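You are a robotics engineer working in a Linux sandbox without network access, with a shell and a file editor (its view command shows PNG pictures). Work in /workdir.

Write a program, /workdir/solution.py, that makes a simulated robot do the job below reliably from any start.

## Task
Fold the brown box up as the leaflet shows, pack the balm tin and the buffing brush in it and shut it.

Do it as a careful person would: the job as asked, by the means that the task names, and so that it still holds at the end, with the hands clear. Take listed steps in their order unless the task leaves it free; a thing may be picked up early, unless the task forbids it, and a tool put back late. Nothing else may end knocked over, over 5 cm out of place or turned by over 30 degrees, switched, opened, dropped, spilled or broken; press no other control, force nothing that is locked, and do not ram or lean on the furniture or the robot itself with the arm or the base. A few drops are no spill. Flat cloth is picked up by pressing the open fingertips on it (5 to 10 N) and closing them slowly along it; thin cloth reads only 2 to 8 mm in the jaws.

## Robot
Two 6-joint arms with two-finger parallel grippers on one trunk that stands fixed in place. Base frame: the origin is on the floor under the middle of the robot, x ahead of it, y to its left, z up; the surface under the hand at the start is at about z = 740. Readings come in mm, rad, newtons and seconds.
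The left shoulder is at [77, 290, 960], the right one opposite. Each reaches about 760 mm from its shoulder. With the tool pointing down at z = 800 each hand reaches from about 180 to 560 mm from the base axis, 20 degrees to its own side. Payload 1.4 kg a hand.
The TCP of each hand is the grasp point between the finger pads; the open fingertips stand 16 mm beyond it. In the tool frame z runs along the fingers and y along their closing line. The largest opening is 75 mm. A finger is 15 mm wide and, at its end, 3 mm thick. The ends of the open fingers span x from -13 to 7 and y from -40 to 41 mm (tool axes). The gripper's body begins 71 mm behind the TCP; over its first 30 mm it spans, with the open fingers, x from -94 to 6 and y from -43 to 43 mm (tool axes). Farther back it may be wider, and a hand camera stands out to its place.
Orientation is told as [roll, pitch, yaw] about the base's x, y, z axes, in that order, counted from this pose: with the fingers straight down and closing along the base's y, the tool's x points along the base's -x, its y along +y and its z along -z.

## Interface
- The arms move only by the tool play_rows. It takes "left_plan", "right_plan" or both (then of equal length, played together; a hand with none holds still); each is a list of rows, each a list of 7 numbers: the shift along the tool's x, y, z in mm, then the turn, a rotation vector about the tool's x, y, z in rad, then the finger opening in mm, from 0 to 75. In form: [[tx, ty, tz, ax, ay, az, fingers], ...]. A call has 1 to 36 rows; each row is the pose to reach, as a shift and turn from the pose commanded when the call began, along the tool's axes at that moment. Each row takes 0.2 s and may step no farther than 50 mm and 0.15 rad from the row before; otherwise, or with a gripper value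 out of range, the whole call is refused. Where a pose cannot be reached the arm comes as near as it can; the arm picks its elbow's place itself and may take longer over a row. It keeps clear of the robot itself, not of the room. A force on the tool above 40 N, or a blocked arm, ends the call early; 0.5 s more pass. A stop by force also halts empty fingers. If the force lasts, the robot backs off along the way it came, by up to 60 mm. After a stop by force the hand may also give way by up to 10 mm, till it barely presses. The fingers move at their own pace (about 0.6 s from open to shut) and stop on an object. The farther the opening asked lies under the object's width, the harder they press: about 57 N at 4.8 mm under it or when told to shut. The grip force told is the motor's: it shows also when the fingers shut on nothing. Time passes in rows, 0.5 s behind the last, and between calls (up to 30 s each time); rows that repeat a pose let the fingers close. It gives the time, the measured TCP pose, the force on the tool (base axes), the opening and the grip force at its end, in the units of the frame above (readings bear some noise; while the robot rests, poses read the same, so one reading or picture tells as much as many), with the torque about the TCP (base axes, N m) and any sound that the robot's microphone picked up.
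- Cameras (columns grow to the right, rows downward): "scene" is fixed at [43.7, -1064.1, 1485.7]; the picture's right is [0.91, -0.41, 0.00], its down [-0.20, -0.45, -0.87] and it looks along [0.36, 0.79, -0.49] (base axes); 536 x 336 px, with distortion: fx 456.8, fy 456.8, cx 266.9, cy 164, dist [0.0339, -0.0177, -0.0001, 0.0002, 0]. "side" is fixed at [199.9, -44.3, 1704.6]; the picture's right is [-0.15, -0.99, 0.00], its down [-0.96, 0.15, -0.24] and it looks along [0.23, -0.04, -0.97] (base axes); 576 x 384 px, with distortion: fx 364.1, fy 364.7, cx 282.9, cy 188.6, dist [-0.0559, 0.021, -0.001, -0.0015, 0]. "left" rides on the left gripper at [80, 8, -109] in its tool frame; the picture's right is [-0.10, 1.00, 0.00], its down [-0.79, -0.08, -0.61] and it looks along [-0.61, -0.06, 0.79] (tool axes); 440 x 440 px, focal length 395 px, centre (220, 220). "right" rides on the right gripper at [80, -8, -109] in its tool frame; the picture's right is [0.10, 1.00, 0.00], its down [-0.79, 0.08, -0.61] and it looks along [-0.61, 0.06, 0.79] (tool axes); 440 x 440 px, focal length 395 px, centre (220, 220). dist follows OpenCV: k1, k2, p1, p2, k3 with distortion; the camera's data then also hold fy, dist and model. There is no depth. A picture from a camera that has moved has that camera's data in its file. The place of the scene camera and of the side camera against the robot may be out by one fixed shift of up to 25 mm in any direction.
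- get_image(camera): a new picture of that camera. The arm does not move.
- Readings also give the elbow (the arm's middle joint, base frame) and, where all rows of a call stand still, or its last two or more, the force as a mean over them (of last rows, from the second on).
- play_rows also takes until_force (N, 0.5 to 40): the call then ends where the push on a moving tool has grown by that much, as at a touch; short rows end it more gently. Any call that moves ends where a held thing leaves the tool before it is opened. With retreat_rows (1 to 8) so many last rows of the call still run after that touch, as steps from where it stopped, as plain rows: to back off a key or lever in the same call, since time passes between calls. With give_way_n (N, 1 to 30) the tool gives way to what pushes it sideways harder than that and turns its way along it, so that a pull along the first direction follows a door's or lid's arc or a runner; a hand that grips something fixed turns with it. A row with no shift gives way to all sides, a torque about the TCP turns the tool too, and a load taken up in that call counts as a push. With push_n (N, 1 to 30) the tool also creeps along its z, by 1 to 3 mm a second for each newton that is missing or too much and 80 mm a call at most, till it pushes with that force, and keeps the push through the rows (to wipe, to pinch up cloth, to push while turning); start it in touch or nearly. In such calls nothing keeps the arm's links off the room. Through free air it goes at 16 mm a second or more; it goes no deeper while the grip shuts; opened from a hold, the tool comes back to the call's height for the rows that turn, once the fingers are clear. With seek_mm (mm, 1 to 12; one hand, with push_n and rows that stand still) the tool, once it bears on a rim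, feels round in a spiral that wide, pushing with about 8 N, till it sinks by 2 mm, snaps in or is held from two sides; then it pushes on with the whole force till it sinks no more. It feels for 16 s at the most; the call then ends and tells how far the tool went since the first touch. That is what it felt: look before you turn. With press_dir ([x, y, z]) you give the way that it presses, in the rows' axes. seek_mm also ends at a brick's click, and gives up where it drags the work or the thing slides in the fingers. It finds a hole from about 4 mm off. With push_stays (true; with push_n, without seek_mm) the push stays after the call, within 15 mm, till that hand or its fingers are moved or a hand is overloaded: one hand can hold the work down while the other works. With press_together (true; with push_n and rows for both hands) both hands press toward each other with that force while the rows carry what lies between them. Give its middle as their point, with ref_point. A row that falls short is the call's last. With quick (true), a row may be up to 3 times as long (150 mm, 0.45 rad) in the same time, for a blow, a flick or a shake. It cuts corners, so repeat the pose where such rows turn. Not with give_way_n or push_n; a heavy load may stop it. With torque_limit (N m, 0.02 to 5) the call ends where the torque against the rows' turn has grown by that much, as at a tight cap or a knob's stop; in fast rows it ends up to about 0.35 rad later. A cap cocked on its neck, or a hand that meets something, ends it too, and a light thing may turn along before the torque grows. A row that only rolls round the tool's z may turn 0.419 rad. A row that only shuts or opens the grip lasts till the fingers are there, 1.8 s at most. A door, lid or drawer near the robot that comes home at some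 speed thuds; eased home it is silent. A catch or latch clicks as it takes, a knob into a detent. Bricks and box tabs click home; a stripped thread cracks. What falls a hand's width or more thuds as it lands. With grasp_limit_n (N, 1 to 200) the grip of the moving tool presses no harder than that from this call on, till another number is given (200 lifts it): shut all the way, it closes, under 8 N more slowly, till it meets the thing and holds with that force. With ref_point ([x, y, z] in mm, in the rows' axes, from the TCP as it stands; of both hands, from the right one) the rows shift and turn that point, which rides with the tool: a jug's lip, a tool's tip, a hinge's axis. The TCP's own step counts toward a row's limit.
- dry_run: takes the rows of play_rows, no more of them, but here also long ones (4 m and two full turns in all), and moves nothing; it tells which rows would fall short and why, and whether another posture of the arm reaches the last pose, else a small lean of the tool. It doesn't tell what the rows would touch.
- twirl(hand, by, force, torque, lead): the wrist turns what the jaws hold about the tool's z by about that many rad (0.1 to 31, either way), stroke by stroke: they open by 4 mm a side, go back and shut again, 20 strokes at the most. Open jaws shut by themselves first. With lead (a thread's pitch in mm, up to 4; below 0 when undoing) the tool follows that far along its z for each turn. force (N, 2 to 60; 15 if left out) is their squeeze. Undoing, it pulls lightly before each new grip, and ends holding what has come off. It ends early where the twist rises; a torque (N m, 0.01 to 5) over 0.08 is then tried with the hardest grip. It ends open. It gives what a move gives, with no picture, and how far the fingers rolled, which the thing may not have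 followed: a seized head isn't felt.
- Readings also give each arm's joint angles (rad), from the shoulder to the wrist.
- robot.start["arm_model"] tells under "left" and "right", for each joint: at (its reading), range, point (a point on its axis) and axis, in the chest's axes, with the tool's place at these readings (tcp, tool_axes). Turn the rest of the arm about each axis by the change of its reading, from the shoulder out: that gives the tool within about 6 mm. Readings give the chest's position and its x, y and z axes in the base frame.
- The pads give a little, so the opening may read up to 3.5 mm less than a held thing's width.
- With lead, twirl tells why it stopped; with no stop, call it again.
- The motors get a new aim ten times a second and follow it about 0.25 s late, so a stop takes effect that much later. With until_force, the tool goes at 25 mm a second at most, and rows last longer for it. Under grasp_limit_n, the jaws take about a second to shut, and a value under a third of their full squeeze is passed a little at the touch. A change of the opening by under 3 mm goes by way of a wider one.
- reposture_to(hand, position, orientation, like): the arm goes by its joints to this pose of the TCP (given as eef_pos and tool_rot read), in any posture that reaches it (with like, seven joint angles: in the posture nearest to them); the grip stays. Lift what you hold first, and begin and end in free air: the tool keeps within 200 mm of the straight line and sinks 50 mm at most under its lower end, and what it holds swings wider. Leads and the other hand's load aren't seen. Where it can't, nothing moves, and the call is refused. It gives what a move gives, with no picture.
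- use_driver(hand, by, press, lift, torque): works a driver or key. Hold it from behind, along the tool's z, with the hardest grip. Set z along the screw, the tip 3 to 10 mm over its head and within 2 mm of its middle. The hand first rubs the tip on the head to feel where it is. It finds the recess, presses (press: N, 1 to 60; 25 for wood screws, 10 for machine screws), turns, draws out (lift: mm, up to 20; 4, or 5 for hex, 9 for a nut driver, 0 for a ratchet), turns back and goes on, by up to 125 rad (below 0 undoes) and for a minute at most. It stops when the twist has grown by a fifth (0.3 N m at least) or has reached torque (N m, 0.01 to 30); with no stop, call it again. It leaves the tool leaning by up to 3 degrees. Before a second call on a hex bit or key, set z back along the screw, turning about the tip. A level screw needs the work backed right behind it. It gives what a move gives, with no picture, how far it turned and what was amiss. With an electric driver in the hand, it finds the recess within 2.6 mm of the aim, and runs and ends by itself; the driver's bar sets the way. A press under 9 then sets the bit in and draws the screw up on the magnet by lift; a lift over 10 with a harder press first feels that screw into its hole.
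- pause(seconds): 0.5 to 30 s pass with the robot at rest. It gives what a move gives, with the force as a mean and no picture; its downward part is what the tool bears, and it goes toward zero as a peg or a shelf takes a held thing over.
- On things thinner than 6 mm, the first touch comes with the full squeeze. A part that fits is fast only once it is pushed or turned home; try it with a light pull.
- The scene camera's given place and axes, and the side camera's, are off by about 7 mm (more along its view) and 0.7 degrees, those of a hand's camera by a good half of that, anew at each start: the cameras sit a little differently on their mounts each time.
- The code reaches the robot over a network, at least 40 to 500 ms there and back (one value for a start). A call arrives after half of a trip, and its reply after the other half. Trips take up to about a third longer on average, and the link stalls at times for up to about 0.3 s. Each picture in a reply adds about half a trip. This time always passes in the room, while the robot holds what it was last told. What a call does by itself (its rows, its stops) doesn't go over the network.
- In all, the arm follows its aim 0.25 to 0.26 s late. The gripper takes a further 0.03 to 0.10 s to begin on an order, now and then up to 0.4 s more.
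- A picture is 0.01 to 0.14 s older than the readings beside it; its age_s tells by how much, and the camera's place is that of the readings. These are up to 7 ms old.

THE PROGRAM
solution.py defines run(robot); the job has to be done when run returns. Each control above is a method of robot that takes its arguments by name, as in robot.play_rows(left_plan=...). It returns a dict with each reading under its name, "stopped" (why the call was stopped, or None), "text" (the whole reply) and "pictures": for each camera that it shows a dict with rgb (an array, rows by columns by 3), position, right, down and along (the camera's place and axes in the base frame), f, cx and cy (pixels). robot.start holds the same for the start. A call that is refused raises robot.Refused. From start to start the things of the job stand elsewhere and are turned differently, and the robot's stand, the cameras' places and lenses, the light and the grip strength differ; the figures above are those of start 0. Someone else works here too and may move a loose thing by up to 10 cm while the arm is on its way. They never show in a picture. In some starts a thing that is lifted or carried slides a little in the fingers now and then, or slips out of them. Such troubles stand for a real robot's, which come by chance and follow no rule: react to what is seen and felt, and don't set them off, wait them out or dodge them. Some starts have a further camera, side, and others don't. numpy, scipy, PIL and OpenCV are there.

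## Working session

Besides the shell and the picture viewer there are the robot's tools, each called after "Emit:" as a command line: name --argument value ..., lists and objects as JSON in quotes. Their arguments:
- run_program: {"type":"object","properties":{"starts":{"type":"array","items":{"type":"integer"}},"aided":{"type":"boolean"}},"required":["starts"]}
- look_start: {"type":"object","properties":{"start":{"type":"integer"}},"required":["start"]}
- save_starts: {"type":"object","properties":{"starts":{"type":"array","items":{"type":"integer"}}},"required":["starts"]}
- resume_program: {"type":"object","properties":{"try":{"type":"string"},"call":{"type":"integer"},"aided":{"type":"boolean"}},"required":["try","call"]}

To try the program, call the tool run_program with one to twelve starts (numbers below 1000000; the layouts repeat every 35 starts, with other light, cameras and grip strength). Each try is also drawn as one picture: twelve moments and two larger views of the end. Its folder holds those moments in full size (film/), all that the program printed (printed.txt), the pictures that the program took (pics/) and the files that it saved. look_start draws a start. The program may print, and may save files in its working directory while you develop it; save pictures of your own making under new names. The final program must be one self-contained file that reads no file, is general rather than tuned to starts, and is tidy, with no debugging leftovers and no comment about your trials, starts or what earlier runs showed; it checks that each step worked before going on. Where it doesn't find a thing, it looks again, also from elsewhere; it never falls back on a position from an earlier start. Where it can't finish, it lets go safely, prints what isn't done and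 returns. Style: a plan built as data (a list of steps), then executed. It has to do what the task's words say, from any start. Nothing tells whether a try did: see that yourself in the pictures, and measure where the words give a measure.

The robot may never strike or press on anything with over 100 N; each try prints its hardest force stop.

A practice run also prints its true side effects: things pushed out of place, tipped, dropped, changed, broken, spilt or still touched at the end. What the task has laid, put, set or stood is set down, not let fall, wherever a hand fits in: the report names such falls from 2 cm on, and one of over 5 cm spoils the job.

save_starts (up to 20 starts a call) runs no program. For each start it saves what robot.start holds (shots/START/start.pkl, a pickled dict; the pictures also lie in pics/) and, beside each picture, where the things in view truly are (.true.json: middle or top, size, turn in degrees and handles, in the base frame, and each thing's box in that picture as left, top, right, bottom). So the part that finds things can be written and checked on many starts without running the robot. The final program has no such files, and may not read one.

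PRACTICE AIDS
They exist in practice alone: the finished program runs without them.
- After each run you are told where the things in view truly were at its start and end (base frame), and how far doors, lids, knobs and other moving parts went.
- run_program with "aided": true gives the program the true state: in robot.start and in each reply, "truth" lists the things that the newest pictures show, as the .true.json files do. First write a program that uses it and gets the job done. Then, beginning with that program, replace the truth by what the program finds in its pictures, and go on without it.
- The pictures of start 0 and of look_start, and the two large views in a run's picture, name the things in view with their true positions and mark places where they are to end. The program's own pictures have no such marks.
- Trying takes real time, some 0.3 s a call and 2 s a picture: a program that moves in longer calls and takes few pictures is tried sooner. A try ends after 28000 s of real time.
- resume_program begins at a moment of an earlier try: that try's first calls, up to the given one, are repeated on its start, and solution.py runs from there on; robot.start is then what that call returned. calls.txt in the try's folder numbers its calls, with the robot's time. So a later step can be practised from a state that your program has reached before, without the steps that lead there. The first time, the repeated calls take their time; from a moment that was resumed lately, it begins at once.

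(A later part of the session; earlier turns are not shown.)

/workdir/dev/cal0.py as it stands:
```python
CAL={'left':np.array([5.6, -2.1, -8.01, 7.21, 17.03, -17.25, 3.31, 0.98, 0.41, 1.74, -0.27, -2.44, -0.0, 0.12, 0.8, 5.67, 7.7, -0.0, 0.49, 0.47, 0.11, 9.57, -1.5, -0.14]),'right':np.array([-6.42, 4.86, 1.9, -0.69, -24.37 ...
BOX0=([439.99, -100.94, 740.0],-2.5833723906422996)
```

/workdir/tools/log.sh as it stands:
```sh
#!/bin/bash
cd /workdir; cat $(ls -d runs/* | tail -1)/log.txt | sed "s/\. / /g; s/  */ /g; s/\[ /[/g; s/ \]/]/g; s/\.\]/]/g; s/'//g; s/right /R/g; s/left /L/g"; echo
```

Emit:
resume_program --try "032_start0" --call 181 --aided true

```text
start 0: the program ran to its end; ended at 331 s after 5 calls; force stops 0; side effects: kit box is still touched; kit box front is still touched; kit box inner is still touched; picture: runs/033_start0/film.png
truly, at the start (base frame, mm): brown box middle [440.0, -101.0, 741.0], turned -148.0 degrees; balm tin middle [366.0, 123.0, 752.0], turned 37.0 degrees; brown box inside top [441.0, -103.0, 743.0], turned -148.0 degrees; buffing brush middle [637.0, 54.0, 754.0], turned 19.0 degrees; brown box right side middle [344.0, -161.0, 741.0], turned to 0.0 degrees (shut 90.0, open 0.0); brown box right front ear middle [294.0, -81.0, 741.0], turned to -0.0 degrees (shut 90.0, open 0.0); brown box inner wall middle [364.0, 19.0, 741.0], turned to 0.0 degrees (shut 90.0, open 0.0); brown box wall top middle [377.0, -1.0, 741.0], turned to -0.0 degrees (shut 90.0, open 0.0); brown box right back ear middle [394.0, -240.0, 741.0], turned to 0.0 degrees (shut 90.0, open 0.0); brown box front wall middle [391.0, -22.0, 741.0], turned to -0.0 degrees (shut 90.0, open 0.0); brown box left front ear middle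 [485.0, 39.0, 741.0], turned to -0.0 degrees (shut 90.0, open 0.0); brown box back wall middle [490.0, -180.0, 741.0], turned to -0.0 degrees (shut 90.0, open 0.0); brown box right lid wing middle [450.0, -312.0, 741.0], turned to 0.0 degrees (shut 90.0, open 0.0); brown box lid middle [536.0, -255.0, 741.0], turned to 0.0 degrees (shut 90.0, open 0.0); brown box left side middle [536.0, -41.0, 741.0], turned to 0.0 degrees (shut 90.0, open 0.0); brown box left back ear middle [585.0, -120.0, 741.0], turned to 0.0 degrees (shut 90.0, open 0.0)
truly, at the end (base frame, mm): brown box middle [433.0, -297.0, 741.0], turned -8.0 degrees; balm tin middle [366.0, 123.0, 752.0], turned 37.0 degrees; brown box inside top [433.0, -295.0, 743.0], turned -8.0 degrees; buffing brush middle [637.0, 54.0, 754.0], turned 19.0 degrees; brown box wall top middle [423.0, -365.0, 787.0], turned to 48.4 degrees (shut 90.0, open 0.0); brown box inner wall middle [424.0, -358.0, 768.0], turned to 119.8 degrees (shut 90.0, open 0.0); brown box front wall middle [423.0, -368.0, 763.0], turned to 90.2 degrees (shut 90.0, open 0.0); brown box left back ear middle [376.0, -215.0, 764.0], turned to 78.4 degrees (shut 90.0, open 0.0); brown box left side middle [342.0, -284.0, 763.0], turned to 87.1 degrees (shut 90.0, open 0.0); brown box left front ear middle [359.0, -355.0, 764.0], turned to 89.7 degrees (shut 90.0, open 0.0); brown box back wall middle [447.0, -205.0, 742.0], turned to 0.1 degrees (shut 90.0, open 0.0); brown box right side middle [525.0, -310.0, 763.0], turned to 87.1 degrees (shut 90.0, open 0.0); brown box right back ear middle [512.0, -233.0, 764.0], turned to 74.7 degrees (shut 90.0, open 0.0); brown box lid middle [459.0, -118.0, 742.0], turned to -0.1 degrees (shut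 90.0, open 0.0); brown box left lid wing middle [358.0, -100.0, 742.0], turned to 0.2 degrees (shut 90.0, open 0.0); brown box right lid wing middle [562.0, -130.0, 742.0], turned to 0.5 degrees (shut 90.0, open 0.0)
truly, parts that move: brown box right side turns from 90 (shut) to 0 (open) degrees: 0 at the start, 0 to 87.1 on the way, 87.1 at the end; brown box right front ear turns from 90 (shut) to 0 (open) degrees: -0 at the start, -0 to 96.9 on the way, 89.7 at the end; brown box inner wall turns from 90 (shut) to 0 (open) degrees: 0 at the start, 0 to 119.8 on the way, 119.8 at the end; brown box wall top turns from 90 (shut) to 0 (open) degrees: -0 at the start, -0 to 48.9 on the way, 48.4 at the end; brown box right back ear turns from 90 (shut) to 0 (open) degrees: 0 at the start, 0 to 74.7 on the way, 74.7 at the end; brown box front wall turns from 90 (shut) to 0 (open) degrees: -0 at the start, -0 to 91.3 on the way, 90.2 at the end; brown box left front ear turns from 90 (shut) to 0 (open) degrees: -0 at the start, -0 to 100.5 on the way, 89.7 at the end; brown box back wall turns from 90 (shut) to 0 (open) degrees: -0 at the start, -0 to 0.2 on the way, 0.1 at the end
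ERR
```

```bash
cd /workdir; tools/log.sh; tail -1 $(ls -d runs/* | tail -1)/calls.txt
```

```text
g40 t326 tip [-0 -60 31] F [-0 1 7] g 39.4 box [0 0] 0 tl 0 [88, 42, 83, 83, 84, 90, 90] 
0.4
g32 t327 tip [-0 -62 29] F [-0 3 7] g 31.8 box [0 0] 0 tl 0 [88, 40, 93, 84, 84, 89, 89] 
0.7
g24 t328 tip [0 -65 28] F [-4 3 9] g 24.2 box [0 0] 0 tl 0 [88, 39, 103, 84, 84, 89, 89] 
8.3
g17 t330 tip [-0 -66 26] F [-4 1 9] g 17.9 box [0 -1] 0 tl 0 [89, 42, 112, 86, 86, 90, 90] 
10.2
Trouble(the Rarm stopped: stopped in row 2 (Rhand): the held thing Lthe tool; the commanded pose is now the measured one) [(run, 783), (main, 810), (follow, 670), (follow, 432), (play, 420)] []
186 331.0 s play_rows
```

```bash
cd /workdir; ls; wc -l src/*.py dev/*.py; cat tools/mk.sh tools/log.sh; cat src/a_math.py src/c_box.py
```

```text
dev
pics
runs
shots
solution.py
src
start0
tools
v
   79 src/a_math.py
  143 src/b_kin.py
  119 src/c_box.py
  141 src/d_arm.py
  134 src/e_moves.py
    5 src/f_room.py
   96 src/g_job.py
    7 dev/all.py
    2 dev/cal0.py
   22 dev/cam.py
   14 dev/e1.py
   22 dev/e10.py
   27 dev/e11.py
   50 dev/e12.py
   44 dev/e13.py
   23 dev/e14.py
   26 dev/e15.py
   24 dev/e16.py
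   10 dev/e17.py
   13 dev/e18.py
   22 dev/e19.py
   27 dev/e2.py
   17 dev/e20.py
    6 dev/e21.py
   17 dev/e22.py
   14 dev/e23.py
    4 dev/e24.py
   12 dev/e25.py
    8 dev/e26.py
    8 dev/e27.py
   21 dev/e3.py
   14 dev/e4.py
   25 dev/e5.py
   14 dev/e6.py
   16 dev/e7.py
   28 dev/e8.py
   21 dev/e9.py
   72 dev/exp.py
  127 dev/exp2.py
   52 dev/exp3.py
   47 dev/fit0.py
   51 dev/kin.py
   48 dev/lib0.py
    9 dev/model.py
   12 dev/tip.py
   85 dev/x.py
 1778 total
#!/bin/bash
cd /workdir; cat src/[a-g]_*.py dev/cal0.py dev/x.py dev/$1.py > solution.py; python3 -c "import ast;ast.parse(open('solution.py').read())"
#!/bin/bash
cd /workdir; cat $(ls -d runs/* | tail -1)/log.txt | sed "s/\. / /g; s/  */ /g; s/\[ /[/g; s/ \]/]/g; s/\.\]/]/g; s/'//g; s/right /R/g; s/left /L/g"; echo
import copy
import itertools

import cv2
import numpy as np
from scipy import ndimage
from scipy.optimize import least_squares
from scipy.sparse import csr_matrix
from scipy.sparse.csgraph import dijkstra
from scipy.spatial.transform import Rotation

# ---------------------------------------------------------------- geometry


def vec(*values):
    return np.array(values, float)


EX, EY, UP = np.eye(3)
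HAND_DOWN = np.diag([-1., 1., -1.])


def unit(v):
    return v / np.linalg.norm(v, axis=-1, keepdims=True)


def norm(v):
    return np.linalg.norm(v, axis=-1)


def cos_sin(degrees):
    return np.cos(np.radians(degrees)), np.sin(np.radians(degrees))


def turn(rotation_vector):
    return Rotation.from_rotvec(rotation_vector).as_matrix()


def turn_vector(matrix):
    return Rotation.from_matrix(matrix).as_rotvec()


def about(axis, angle):
    """Rotation matrices about a coordinate axis, for any array of angles in rad."""
    i, j = (axis + 1) % 3, (axis + 2) % 3
    matrix = np.zeros(np.shape(angle) + (3, 3))
    matrix[..., axis, axis] = 1
    matrix[..., i, i] = matrix[..., j, j] = np.cos(angle)
    matrix[..., j, i] = np.sin(angle)
    matrix[..., i, j] = -matrix[..., j, i]
    return matrix


def apply(matrix, v):
    return np.einsum('...ij,...j->...i', matrix, v)


def wrap(angle):
    return (angle + np.pi) % (2 * np.pi) - np.pi


def tool_axes(pointing, closing):
    z = unit(pointing)
    y = unit(closing - z * (z @ closing))
    return np.c_[np.cross(y, z), y, z]


def to_segment(points, a, b):
    """Distance of points [..., n, 3] from the segments a-b [..., 3]."""
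    d = (b - a)[..., None, :]
    w = points - a[..., None, :]
    t = np.clip((w * d).sum(-1) / (d * d).sum(-1), 0, 1)
    return norm(w - t[..., None] * d)


class Trouble(Exception):
    """A step that did not go as planned."""


# ---------------------------------------------------------------- the box

TABLE = 740.
CARD = 3.


class Panel:
    """A panel of the flat blank. In the box's axes x runs across and y towards the lid."""

    def __init__(self, parent, hinge, outward, outline):
        self.parent = parent
        self.hinge = vec(*hinge, CARD / 2)
        self.outward = vec(*outward, 0)
        self.along = np.cross(self.outward, UP)
        self.outline = np.c_[outline, np.full(len(outline), CARD / 2)]
        x, y = self.outline[:, :2].T
        if x @ np.roll(y, -1) < y @ np.roll(x, -1):
            self.outline = self.outline[::-1]
        self.length = ((self.outline - self.hinge) @ self.outward).max()


def symmetric(*half):
    return list(half) + [(-x, y) for x, y in half[::-1]]


def blank_panels():
    panels = {
        'base': Panel(None, (0, 0), (0, 1), symmetric((91.5, -71.5), (91.5, 71.5))),
        'front wall': Panel('base', (0, -71.5), (0, -1), symmetric((92.5, -71.5), (93.3, -114.5))),
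        'wall top': Panel('front wall', (0, -114.5), (0, -1), symmetric((88.6, -114.5), (88.8, -121.3))),
        'inner wall': Panel('wall top', (0, -121.3), (0, -1), symmetric((88.8, -121.3), (86.1, -162.8))),
        'back wall': Panel('base', (0, 71.5), (0, 1), symmetric((91.8, 71.5), (91.9, 114.6))),
        'lid': Panel('back wall', (0, 114.6), (0, 1), symmetric((87, 114.6), (87, 247.5))),
        'flap': Panel('lid', (0, 247.5), (0, 1), symmetric((83.3, 247.5), (70.9, 284.1)))}
    for name, s in (('right', 1), ('left', -1)):
        def mirrored(*outline):
            return [(s * x, y) for x, y in outline]
        side = name + ' side'
        panels[side] = Panel('base', (91.5 * s, 0), (s, 0), mirrored((91.5, -68), (135, -68), (135, 68), (91.5, 68)))
        panels[name + ' front ear'] = Panel(side, (114 * s, -68), (0, -1), mirrored(
            (94.8, -68), (94.8, -124.5), (122.8, -124.5), (133, -103.9), (132.8, -68)))
        panels[name + ' back ear'] = Panel(side, (114 * s, 68), (0, 1), mirrored(
            (94.8, 68), (94.8, 119.5), (123.1, 119.5), (133.1, 99), (132.9, 68)))
        panels[name + ' wing'] = Panel('lid', (87 * s, 194), (s, 0), mirrored(
            (87, 120.1), (99.7, 125.5), (111.1, 138.6), (122.6, 159.7), (122.6, 229), (87, 242.5)))
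        panels[name + ' tab'] = Panel('inner wall', (50 * s, -162.8), (0, -1), mirrored(
            (33, -162.8), (34, -165.8), (66, -165.8), (67, -162.8)))
    return panels


PANELS = blank_panels()


def inside(outline, points, slack=0.):
    """Which points lie within a convex outline that runs anticlockwise."""
    a = outline[:, :2]
    d = unit(np.roll(a, -1, 0) - a)
    w = points[..., None, :2] - a
    return (d[:, 0] * w[..., 1] - d[:, 1] * w[..., 0] > -slack).all(-1)


def panel_points(panel, spacing):
    """Points spread over a panel and along its rim."""
    low, high = panel.outline.min(0), panel.outline.max(0)
    grid = np.array(list(itertools.product(np.arange(low[0], high[0], spacing),
                                           np.arange(low[1], high[1], spacing), [CARD / 2])))
    rim = [np.linspace(a, b, int(norm(b - a) / spacing) + 1, endpoint=False)
           for a, b in zip(panel.outline, np.roll(panel.outline, -1, 0))]
    return np.vstack(rim + [grid[inside(panel.outline, grid, -spacing / 3)]])


PANEL_POINTS = {name: panel_points(panel, 12.) for name, panel in PANELS.items()}


class Box:
    """The box's place on the table (x, y, yaw) and the angle of each crease in degrees."""

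    def __init__(self, place, angles=None):
        self.place = np.array(place, float)
        self.angles = {name: 0. for name in PANELS}
        self.angles.update(angles or {})

    def changed(self, angles=None, place=None):
        return Box(self.place if place is None else place, {**self.angles, **(angles or {})})

    @property
    def origin(self):
        return vec(*self.place[:2], TABLE)

    @property
    def axes(self):
        return about(2, self.place[2])

    def to_world(self, points):
        return points @ self.axes.T + self.origin

    def to_box(self, points):
        return (points - self.origin) @ self.axes

    def folds(self):
        """For each panel the rotation and shift that take it from the flat blank to where it is now."""
        folds = {None: (np.eye(3), np.zeros(3))}
        for name, panel in PANELS.items():
            rotation, shift = folds[panel.parent]
            own = turn(panel.along * np.radians(self.angles[name])) if self.angles[name] else np.eye(3)
            folds[name] = rotation @ own, shift + rotation @ (panel.hinge - own @ panel.hinge)
        return folds

    def point(self, name, flat):
        rotation, shift = self.folds()[name]
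        return np.asarray(flat, float) @ rotation.T + shift

    def cloud(self, without=()):
        """Points all over the card, in the box's axes."""
        folds = self.folds()
        return np.vstack([points @ folds[name][0].T + folds[name][1]
                          for name, points in PANEL_POINTS.items() if name not in without])
```

```bash
cd /workdir; cat src/b_kin.py src/d_arm.py
```

```text
# ---------------------------------------------------------------- the arms' shape

SIDE = {'left': 1., 'right': -1.}
Q_LOW = vec(-2.583, -1.535, 0.45, -1.535, 0.035, -2.059)
Q_HIGH = vec(3.019, 2.059, 3.054, 1.535, 3.106, 2.059)
FLANGE_TO_TOOL = np.array([[0, 0, 1.], [0, 1, 0], [-1, 0, 0]])
WRIST_TO_TCP = vec(166.3, 0, -44)
UPPER_ARM, FOREARM, WRIST = vec(0, 0, 264), vec(245, 0, 60), vec(74, 0, 0)
TIP = vec(1, 0, 16)                              # between the fingers' ends, in tool axes
STIFFNESS = vec(300, 330, 220, 28, 17, 10)       # N m / rad, as the motors read it
FLEX = vec(0, .5, 1, 5, 5, 0) / 1000             # rad / N m, which the motors don't read
SLAB_FRONT, SLAB_TOP = 170., 886.                # the plate that the arms stand on


def shoulder(hand):
    return vec(60, 300 * SIDE[hand], 960)


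def chain(hand, q):
    """TCP, tool axes, and a point on each joint with its axis, for joint angles [..., 6]."""
    s = SIDE[hand]
    r1 = about(2, -s * q[..., 0])
    r2 = r1 @ about(1, q[..., 1])
    r3 = r2 @ about(1, q[..., 2] - np.pi / 2)
    r4 = r3 @ about(1, q[..., 3])
    r5 = r4 @ about(2, s * (q[..., 4] - np.pi / 2))
    r6 = r5 @ about(0, -s * q[..., 5])
    p2 = shoulder(hand) + 20 * r1[..., 0]
    p3 = p2 + r2 @ UPPER_ARM
    p4 = p3 + r3 @ FOREARM
    p5 = p4 + r4 @ WRIST
    points = np.stack([shoulder(hand) + 0 * p2, p2, p3, p4, p5, p5], -2)
    axes = np.stack([-s * r1[..., 2], r1[..., 1], r1[..., 1], r1[..., 1], s * r4[..., 2], -s * r5[..., 0]], -2)
    return p5 + r6 @ WRIST_TO_TCP, r6 @ FLANGE_TO_TOOL, points, axes


def elbow_angles(out, up):
    """Joints 2 and 3 that bring joint 4 so far out and up; NaN beyond the reach."""
    l1, l2 = norm(UPPER_ARM), norm(FOREARM)
    c = (out ** 2 + up ** 2 - l1 ** 2 - l2 ** 2) / (2 * l1 * l2)
    bend = np.arccos(np.where(np.abs(c) <= 1, c, np.nan))
    return (np.arctan2(out, up) - np.arctan2(l2 * np.sin(bend), l1 + l2 * c),
            bend + np.arctan2(FOREARM[2], FOREARM[0]))


def solve(hand, tcp, axes):
    """Joint angles for TCP poses [..., 3], [..., 3, 3]."""
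    s = SIDE[hand]
    flange = axes @ FLANGE_TO_TOOL.T
    w = tcp - flange @ WRIST_TO_TCP - shoulder(hand)
    heading = np.arctan2(w[..., 1], w[..., 0])
    m = about(2, -heading) @ flange
    swing = np.arcsin(np.clip(m[..., 1, 0], -1, 1))
    dip = np.arctan2(-m[..., 2, 0], m[..., 0, 0])
    roll = np.arctan2(-m[..., 1, 2], m[..., 1, 1])
    q2, q3 = elbow_angles(np.hypot(w[..., 0], w[..., 1]) - 20 - WRIST[0] * np.cos(dip),
                          w[..., 2] + WRIST[0] * np.sin(dip))
    return np.stack([-s * heading, q2, q3, dip - q2 - q3 + np.pi / 2, np.pi / 2 + s * swing, -s * roll], -1)


def solve_tip(hand, tip, axes):
    return solve(hand, tip - axes @ TIP, axes)


def joint_room(q):
    """The least distance of any joint from its ends, in rad."""
    return np.nan_to_num(np.minimum(q - Q_LOW, Q_HIGH - q).min(-1), nan=-9.)


def raised(q, up, out):
    """The posture with the wrist carried up and out, and its own joints unchanged."""
    p = about(1, q[1]) @ (UPPER_ARM + about(1, q[2] - np.pi / 2) @ FOREARM)
    return np.r_[q[0], elbow_angles(p[0] + out, p[2] + up), q[3:]]


def gravity_torque(hand, q):
    tcp, axes, points, joint_axes = chain(hand, q)
    links = [(1.5, points[1:3].mean(0)), (1., points[2:4].mean(0)), (.45, points[3:5].mean(0)),
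             (.4, points[4]), (.8, tcp + axes @ vec(-35, 0, -95))]
    torque = np.zeros(6)
    for last, (mass, centre) in enumerate(links, 2):
        torque[:last] += (joint_axes * np.cross(centre - points, -9.81e-3 * mass * UP)).sum(1)[:last]
    return torque


def tool_balls(hand, gap):
    """Balls (x, y, z, radius) in tool axes that fill the hand; the fingers' ends come last."""
    y = 8 * SIDE[hand]
    rods = [((-44, 0, -170), (-44, 0, -95), 30, 4), ((85, y, -116), (85, y, -116), 22, 1),
            ((20, y, -118), (50, y, -118), 8, 2)]
    for x0, x1, out, z, radius, count in ((-88, -6, 30 - gap / 2, -72, 17, 4), (-92, -6, 14, -56, 14, 4),
                                          (-52, -3, 8, -32, 9, 4), (-22, 0, 3, -10, 6, 3), (1, 1, 1, 11, 4, 1)):
        for s in (-1, 1):
            rods.append(((x0, s * (gap / 2 + out), z), (x1, s * (gap / 2 + out), z), radius, count))
    return np.vstack([np.c_[np.linspace(a, b, count), np.full(count, radius)] for a, b, radius, count in rods])


def arm_balls(hand, q, gap=75.):
    """Centres [..., n, 3] and radii of balls that fill forearm, wrist and hand, and the joints' points."""
    tcp, axes, points, joint_axes = chain(hand, q)
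    elbow, j4, j5 = (points[..., k, :] for k in (2, 3, 4))
    motor = SIDE[hand] * joint_axes[..., 4, :]
    arm = [elbow + (j4 - elbow) * t for t in np.linspace(.1, 1, 6)]
    arm += [(j4 + j5) / 2, j5, j5 + 50 * motor, j5 + 75 * motor]
    tool = tool_balls(hand, gap)
    centres = np.concatenate([np.stack(arm, -2), tcp[..., None, :] + tool[:, :3] @ np.swapaxes(axes, -1, -2)], -2)
    return centres, np.r_[[35] * 8, 38, 38, tool[:, 3]], points


def body_room(centres, radii, points):
    """Clearance in mm between an arm's hand and the robot's own plate, base and upper arm."""
    slab = np.hypot(np.maximum(centres[..., 0] - SLAB_FRONT, 0), np.maximum(centres[..., 2] - SLAB_TOP, 0)) - radii
    base, hand, size = points[..., 0, :], centres[..., 6:, :], radii[6:]
    return np.minimum.reduce([slab.min(-1),
                              (to_segment(hand, base - 160 * UP, base) - size).min(-1) - 76,
                              (to_segment(hand, points[..., 1, :], points[..., 2, :]) - size).min(-1) - 56])


def mutual_room(a, a_radii, b, b_radii):
    """Clearance in mm between two sets of balls."""
    squared = (a * a).sum(-1)[..., None] + (b * b).sum(-1)[..., None, :] - 2 * a @ np.swapaxes(b, -1, -2)
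    return (np.sqrt(np.maximum(squared, 0)) - a_radii[:, None] - b_radii).min((-1, -2))


# A calibration holds: joint offsets (mrad), the camera's shift (mm) and turn (mrad) on the hand,
# the joints' sag under gravity (mrad / N m), and the shift (mm) and turn (mrad) of the arm's foot.
CAL_MEAN = np.r_[[0] * 12, 0, .5, 1, 5, 5, 0, [0] * 6]
CAL_SPREAD = np.r_[[25] * 6, [4] * 3, [6] * 3, .1, .7, 2, 4, 4, .1, [1.5] * 3, [4] * 3]


def true_pose(hand, cal, q):
    """Where the TCP truly is when the motors read q."""
    tcp, axes = chain(hand, q + (cal[:6] + cal[12:18] * gravity_torque(hand, q)) / 1000)[:2]
    lean = turn(cal[21:24] / 1000)
    return shoulder(hand) + lean @ (tcp - shoulder(hand)) + cal[18:21], lean @ axes


def camera_mount(hand, cal):
    s = SIDE[hand]
    axes = tool_axes(vec(-.6091, -.0596 * s, .7908), vec(-.787, -.0771 * s, -.612))
    return vec(80, 8 * s, -109.5) + cal[6:9], turn(cal[9:12] / 1000) @ axes


# ---------------------------------------------------------------- moving the arms


class Way:
    """A waypoint of the fingers' ends: place, tool axes, opening, and the force they are to exert at an offset."""

    def __init__(self, tip, axes, gap, force=0 * UP, offset=0 * UP):
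        self.tip, self.axes, self.gap, self.force, self.offset = tip, axes, gap, force, offset

    def moved(self, shift=0 * UP, gap=None, force=0 * UP):
        return Way(self.tip + shift, self.axes, self.gap if gap is None else gap, force, self.offset)

    def back(self, distance, gap=None):
        return self.moved(-distance * self.axes[:, 2], gap)

    def on(self, box):
        """From the box's axes into the world's."""
        axes = box.axes
        return Way(box.to_world(self.tip), axes @ self.axes, self.gap, axes @ self.force, axes @ self.offset)

    def balls(self, hand):
        balls = tool_balls(hand, self.gap)
        return self.tip + (balls[:, :3] - TIP) @ self.axes.T, balls[:, 3]


class Arm:
    def __init__(self, link, name):
        self.link, self.name = link, name
        self.cal = CAL_MEAN.copy()
        self.aim = self.reading()
        self.aim_gap = min(self.gap, 75.)

    def read(self, what):
        return np.array(self.link.reply[f'{self.name}_{what}'], float)

    def reading(self):
        return self.read('eef_pos'), Rotation.from_euler('xyz', self.read('tool_rot')).as_matrix() @ HAND_DOWN

    @property
    def gap(self):
        return float(self.read('finger_gap'))

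    @property
    def force(self):
        return self.read('contact_force')

    @property
    def q(self):
        return solve(self.name, *self.reading())

    def now(self):
        tcp, axes = true_pose(self.name, self.cal, self.q)
        return Way(tcp + axes @ TIP, axes, self.aim_gap)

    def posture(self, way):
        """The joint angles to ask for, so that the fingers truly get to the waypoint and exert its force."""
        goal = way.tip - way.axes @ TIP
        tcp, axes = goal, way.axes
        for _ in range(3):
            q = solve(self.name, tcp, axes)
            if joint_room(q) < -.05:
                raise Trouble(f'a place is out of the {self.name} arm\'s reach')
            true_tcp, true_axes = true_pose(self.name, self.cal, q)
            tcp, axes = tcp + goal - true_tcp, way.axes @ true_axes.T @ axes
        _, _, points, joint_axes = chain(self.name, q)
        torque = (joint_axes * np.cross(way.tip + way.offset - points, way.force)).sum(1) / 1000
        return np.clip(q + torque * (1 / STIFFNESS + FLEX), Q_LOW + .002, Q_HIGH - .002)

    def play(self, rows, **options):
        """Runs rows of (TCP, axes, opening)."""
        for first in range(0, len(rows), 36):
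            part = rows[first:first + 36]
            tcp, axes = self.aim
            plan = [[*(axes.T @ (p - tcp)), *turn_vector(axes.T @ r), gap] for p, r, gap in part]
            reply = self.link.call('play_rows', **{self.name + '_plan': np.array(plan, float).tolist()}, **options)
            self.aim, self.aim_gap = part[-1][:2], part[-1][2]
            if reply['stopped'] or 'short by' in reply['text']:
                self.aim, self.aim_gap = self.reading(), min(self.gap, 75.)
                raise Trouble(f'the {self.name} arm stopped: {reply["stopped"] or "out of reach"}')

    def follow(self, ways, step=30., **options):
        """Goes straight from waypoint to waypoint, by at most step mm a row."""
        rows = []
        tcp, axes = self.aim
        for way in ways:
            goal, goal_axes = chain(self.name, self.posture(way))[:2]
            spin = turn_vector(goal_axes @ axes.T)
            count = int(max(norm(goal - tcp) / step, norm(spin) / .13)) + 1
            rows += [(tcp + (goal - tcp) * t, turn(spin * t) @ axes, way.gap) for t in np.arange(1, count + 1) / count]
            tcp, axes = goal, goal_axes
        self.play(rows, **options)

    def swing(self, postures, gap):
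        """Goes from posture to posture by the joints."""
        rows = []
        for a, b in zip(postures, postures[1:]):
            for count in range(1, 200):
                tcp, axes = chain(self.name, np.linspace(a, b, count + 1))[:2]
                spin = turn_vector(axes[1:] @ np.swapaxes(axes[:-1], 1, 2))
                if norm(np.diff(tcp, axis=0)).max() < 42 and norm(spin).max() < .135:
                    break
            rows += [(p, r, gap) for p, r in zip(tcp[1:], axes[1:])]
        self.play(rows)

    def grip(self, gap, rows=3, **options):
        self.play([(*self.aim, gap)] * rows, **options)

    def settle(self):
        """In free air: counts further moves from where the hand has got to."""
        self.aim = self.reading()

    def land(self, way, press):
        """Sets the fingers down and presses; returns the waypoint that does so."""
        self.follow([way.moved(14 * UP), way.moved(5 * UP)], step=10)
        self.settle()
        self.follow([way.moved(UP)] + [way.moved(force=-UP * press * k) for k in (.3, .65, 1, 1)])
        way = way.moved(-UP * np.clip((press - self.force[2]) / 3, -3, 3), force=-UP * press)
        self.follow([way])
        return way


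class Link:
    """The robot and its latest reply."""

    def __init__(self, robot):
        self.robot, self.reply = robot, robot.start

    def call(self, control, **arguments):
        try:
            self.reply = getattr(self.robot, control)(**arguments)
        except self.robot.Refused as refusal:
            raise Trouble(f'{control} was refused: {refusal}') from None
        return self.reply

    def wait(self, seconds):
        self.call('pause', seconds=seconds)

    def picture(self, camera):
        return self.robot.get_image(camera=camera)['pictures'][camera]
```

```bash
cd /workdir; cat src/e_moves.py src/f_room.py src/g_job.py
```

```text
# ---------------------------------------------------------------- how the hands work the card

PITCHES = (0, 10, -10, 20, -20, 30, -30, 40, -40)
ANCHOR_PRESS, PINCH_FORCE = 27., 15.
LOWEST_GRIP = 33.       # degrees: a flatter hand would meet the table


def creases(name, angle):
    """The inner wall bends at both edges of the wall's top."""
    return {'wall top': angle / 2, name: angle / 2} if name == 'inner wall' else {name: angle}


def bend_of(box, name):
    return sum(box.angles[crease] for crease in creases(name, 0))


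def lowest_corner(axes, gap):
    """Height of the lowest corner of the fingers' ends above their middle."""
    return -5.2 * abs(axes[2, 0]) - (gap / 2 + 3) * abs(axes[2, 1])


class Pinch:
    """One finger stands on the card beside the crease; the other squeezes the flap's edge and rolls it up."""

    def __init__(self, name, pitch, flip, along):
        panel = PANELS[name]
        extra = 3.4 if name == 'inner wall' else 0.
        self.out, self.length = panel.outward, panel.length + extra
        self.hinge = panel.hinge - extra * self.out + along * panel.along
        self.level = turn(self.out * np.radians(pitch)) @ tool_axes(-UP, flip * self.out)
        self.roll_axis = panel.along
        self.top = 60. if extra else 45.

    def way(self, anchor, gap, roll, opening):
        """The inner finger stands so far inside the crease, and the closing line rises by roll."""
        spin = turn(self.roll_axis * np.radians(roll))
        half = spin @ self.out * gap / 2
        foot = self.hinge - anchor * self.out + UP * (CARD / 2 - lowest_corner(self.level, 0))
        return Way(foot + half + 3 * UP * max(0., cos_sin(roll)[1]), spin @ self.level, opening, offset=-half)

    def start(self, angle):
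        """Open, with the outer finger just beyond the flap's edge."""
        way = self.way(75 - self.length * cos_sin(angle)[0] - 5, 75, -2.6, 75)
        way.offset = 0 * UP
        return way

    def rolled(self, anchor, angle, begun_at=0.):
        c, s = cos_sin(angle)
        out, up = self.length * c + 1.5 * s + anchor, self.length * s - 1.5 * c - 1.5
        depth = max(0., self.length * cos_sin(begun_at)[1] - 2)
        gap = np.sqrt(max(out ** 2 + up ** 2 - depth ** 2, 1.))
        return self.way(anchor, gap, np.degrees(np.arctan2(up, out) - np.arctan2(depth, gap)), 0)

    def keys(self):
        start, end = self.start(0), self.rolled(25, self.top)
        return [start.moved(35 * UP), start, end.moved(gap=60), end.moved(30 * UP, 75)]


class Grip:
    """The fingers take a panel by its free edge."""

    def __init__(self, name, pitch, flip, along, depth=14.):
        panel = PANELS[name]
        self.name, self.hinge_axis = name, panel.along
        self.spot = panel.hinge + (panel.length - depth) * panel.outward + along * panel.along
        self.level = turn(UP * np.radians(pitch)) @ tool_axes(-panel.outward, flip * UP)

    def way(self, box, angle=None, gap=0.):
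        box = box if angle is None else box.changed(creases(self.name, angle))
        rotation, shift = box.folds()[self.name]
        return Way(rotation @ self.spot + shift, rotation @ self.level, gap)

    def lowest(self, box):
        return max(LOWEST_GRIP, bend_of(box, self.name))

    def open_way(self, box):
        """Astride the panel; on a low one, steeper than the card."""
        way = self.way(box, gap=26.)
        lead = self.lowest(box) - bend_of(box, self.name)
        way.axes = turn(self.hinge_axis * np.radians(lead)) @ way.axes
        way.tip[2] = max(way.tip[2], 2.5 - lowest_corner(way.axes, way.gap))
        return way

    def keys(self, box, top):
        first = self.open_way(box)
        angles = np.linspace(self.lowest(box), top, 4)[1:]
        return ([first.back(35), first] + [self.way(box, angle) for angle in angles]
                + [self.way(box, rest_after(top), 30.).back(40)])


class EarGrip(Grip):
    """The fingers come down on an ear's upper edge."""

    def __init__(self, name, pitch, flip, along):
        super().__init__(name, 0, flip, 0)
        panel = PANELS[name]
        upward = PANELS[panel.parent].outward
        self.spot = panel.hinge + (28 + along) * panel.outward + 4 * upward
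        self.level = turn(UP * np.radians(pitch)) @ tool_axes(-upward, flip * UP)

    def lowest(self, box):
        return box.angles[self.name]


def rest_after(angle):
    """Where a crease springs back to."""
    return .67 * angle - 12


def leanings(tilts):
    """Rotations that lean a hand by the given angles to every side."""
    return [(tilt, turn(about(2, np.radians(azimuth)) @ EY * np.radians(tilt)))
            for tilt in tilts for azimuth in (range(0, 360, 30) if tilt else [0])]


def roll_over_ways(box, pitch, flip, along):
    """One finger scoops the front up and drives the inner wall over; the other then follows outside."""
    level = turn(EY * np.radians(pitch)) @ tool_axes(-UP, flip * EY)
    bend = bend_of(box, 'inner wall')
    ways = []
    for front, over, reach, tilt, gap in (
            (0, bend, 56, 45, 0), (0, bend, 34, 45, 0), (10, 30, 30, 45, 0), (25, 35, 28, 40, 0), (45, 38, 28, 30, 0),
            (65, 40, 28, 20, 0), (88, 42, 28, 10, 0), (92, 60, 28, 0, 0), (92, 80, 28, 0, 0), (92, 80, 28, 0, 46),
            (92, 100, 27, 0, 46), (92, 125, 26, 0, 46)):
        touch = box.changed({'front wall': front, **creases('inner wall', over)}).point(
            'inner wall', (along, -121.3 - reach, 0))
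        axes = turn(EX * np.radians(tilt)) @ level
        tip = touch - (gap / 2 + 2) * EY - UP * lowest_corner(axes, 0)
        if front == 0:
            tip[2] = 2.5 - lowest_corner(axes, 0)
        ways.append(Way(tip, axes, gap))
    return ways


class Room:
    def clearance(self, centres, radii):
        return (centres[..., 2] - radii - TABLE).min(-1)


class Job:
    def __init__(self, robot):
        self.link = Link(robot)
        self.arms = {name: Arm(self.link, name) for name in SIDE}
        self.room = Room()
        self.box = None

    def other(self, arm):
        return self.arms['left' if arm.name == 'right' else 'right']

    def clearances(self, arm, q, gap):
        """For postures [n, 6]: the room to things, to the robot's body and to the other arm."""
        centres, radii, points = arm_balls(arm.name, q, gap)
        things = self.room.clearance(centres, radii)
        if self.box is not None:
            card = self.box.to_world(self.box.cloud())
            things = np.minimum(things, mutual_room(centres, radii, card, np.full(len(card), 2.)))
        other = self.other(arm)
        rival = mutual_room(centres, radii, *arm_balls(other.name, other.q, other.gap)[:2])
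        return np.c_[things, body_room(centres, radii, points), rival], centres[:, -1]

    def travel(self, arm, way):
        """Takes a free hand to a waypoint, over whatever lies between."""
        start, goal = arm.q, arm.posture(way)
        gap = max(way.gap, arm.gap)
        ends, end_tips = self.clearances(arm, np.array([start, goal]), gap)
        for up, out in sorted(itertools.product((0, 30, 60, 100, 150, 210), (0, 50, 100, -50)),
                              key=lambda lift: lift[0] + 1.5 * abs(lift[1])):
            high = [raised(start, up, out), raised(goal, up, out)]
            for vias in ([], high[:1], high[1:], high) if up or out else ([],):
                postures = [start, *vias, goal]
                if vias and joint_room(np.array(vias)).min() < 0:
                    continue
                q = np.vstack([np.linspace(a, b, int(np.abs(b - a).max() / .06) + 2)
                               for a, b in zip(postures, postures[1:])])
                room, tips = self.clearances(arm, q, gap)
                away = norm(tips[:, None] - end_tips)
                wanted = np.minimum((ends - 3 + .2 * away[..., None] * vec(1, 0, .3)).min(1), vec(22, 0, 14))
                if (room >= wanted).all():
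                    arm.swing(postures, way.gap)
                    arm.settle()
                    return
        raise Trouble(f'no free way for the {arm.name} hand')

    def park(self, arm):
        self.travel(arm, Way(vec(270, 460 * SIDE[arm.name], 930), HAND_DOWN, 75.))

    def follow(self, arm, ways, step=30., **options):
        arm.follow([way.on(self.box) for way in ways], step, **options)

    def pinch_up(self, arm, name, pinch):
        begun_at = bend_of(self.box, name)
        start = pinch.start(begun_at)
        self.travel(arm, start.moved(35 * UP).on(self.box))
        landed = arm.land(start.on(self.box), ANCHOR_PRESS)
        slack = self.box.to_box(landed.tip) - start.tip
        arm.grip(0, 2, grasp_limit_n=PINCH_FORCE)
        c, s = cos_sin(begun_at)
        anchor = arm.gap - pinch.length * c - 1.5 * s
        slack += pinch.out * ((start.tip - pinch.way(anchor, arm.gap, -2.6, 0).tip) @ pinch.out)
        self.note('closed', arm, name)
        ways = [pinch.rolled(anchor, angle, begun_at) for angle in np.arange(begun_at + 2.5, pinch.top + 1, 2.5)]
        self.follow(arm, [way.moved(slack, force=-ANCHOR_PRESS * UP - 2 * pinch.out) for way in ways])
        self.note('rolled', arm, name)
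        self.link.wait(2)
        self.note('held', arm, name)
        clear = ways[-1].moved(slack + 4 * (UP + pinch.out), 75.)
        self.follow(arm, [clear] * 2, grasp_limit_n=200)
        self.follow(arm, [clear.moved(30 * UP)])

    def take(self, arm, grip):
        way = grip.open_way(self.box)
        self.travel(arm, way.back(35).on(self.box))
        self.follow(arm, [way.back(22)], step=8)
        arm.settle()
        self.follow(arm, [way], step=6)
        arm.grip(0)
        self.note('taken', arm, grip.name)

    def bend(self, arm, grip, angle):
        now = grip.lowest(self.box)
        self.follow(arm, [grip.way(self.box, a) for a in np.linspace(now, angle, int(abs(angle - now) / 6) + 2)])
        self.box = self.box.changed(creases(grip.name, angle))

    def let_go(self, arm, grip):
        arm.grip(30)
        self.follow(arm, [grip.way(self.box, gap=30.).back(40)], step=15)

    def crease(self, arm, grip, top, seconds):
        self.bend(arm, grip, top)
        self.link.wait(seconds)
        self.note('top', arm, grip.name)
        self.bend(arm, grip, rest_after(top))
        self.let_go(arm, grip)
```

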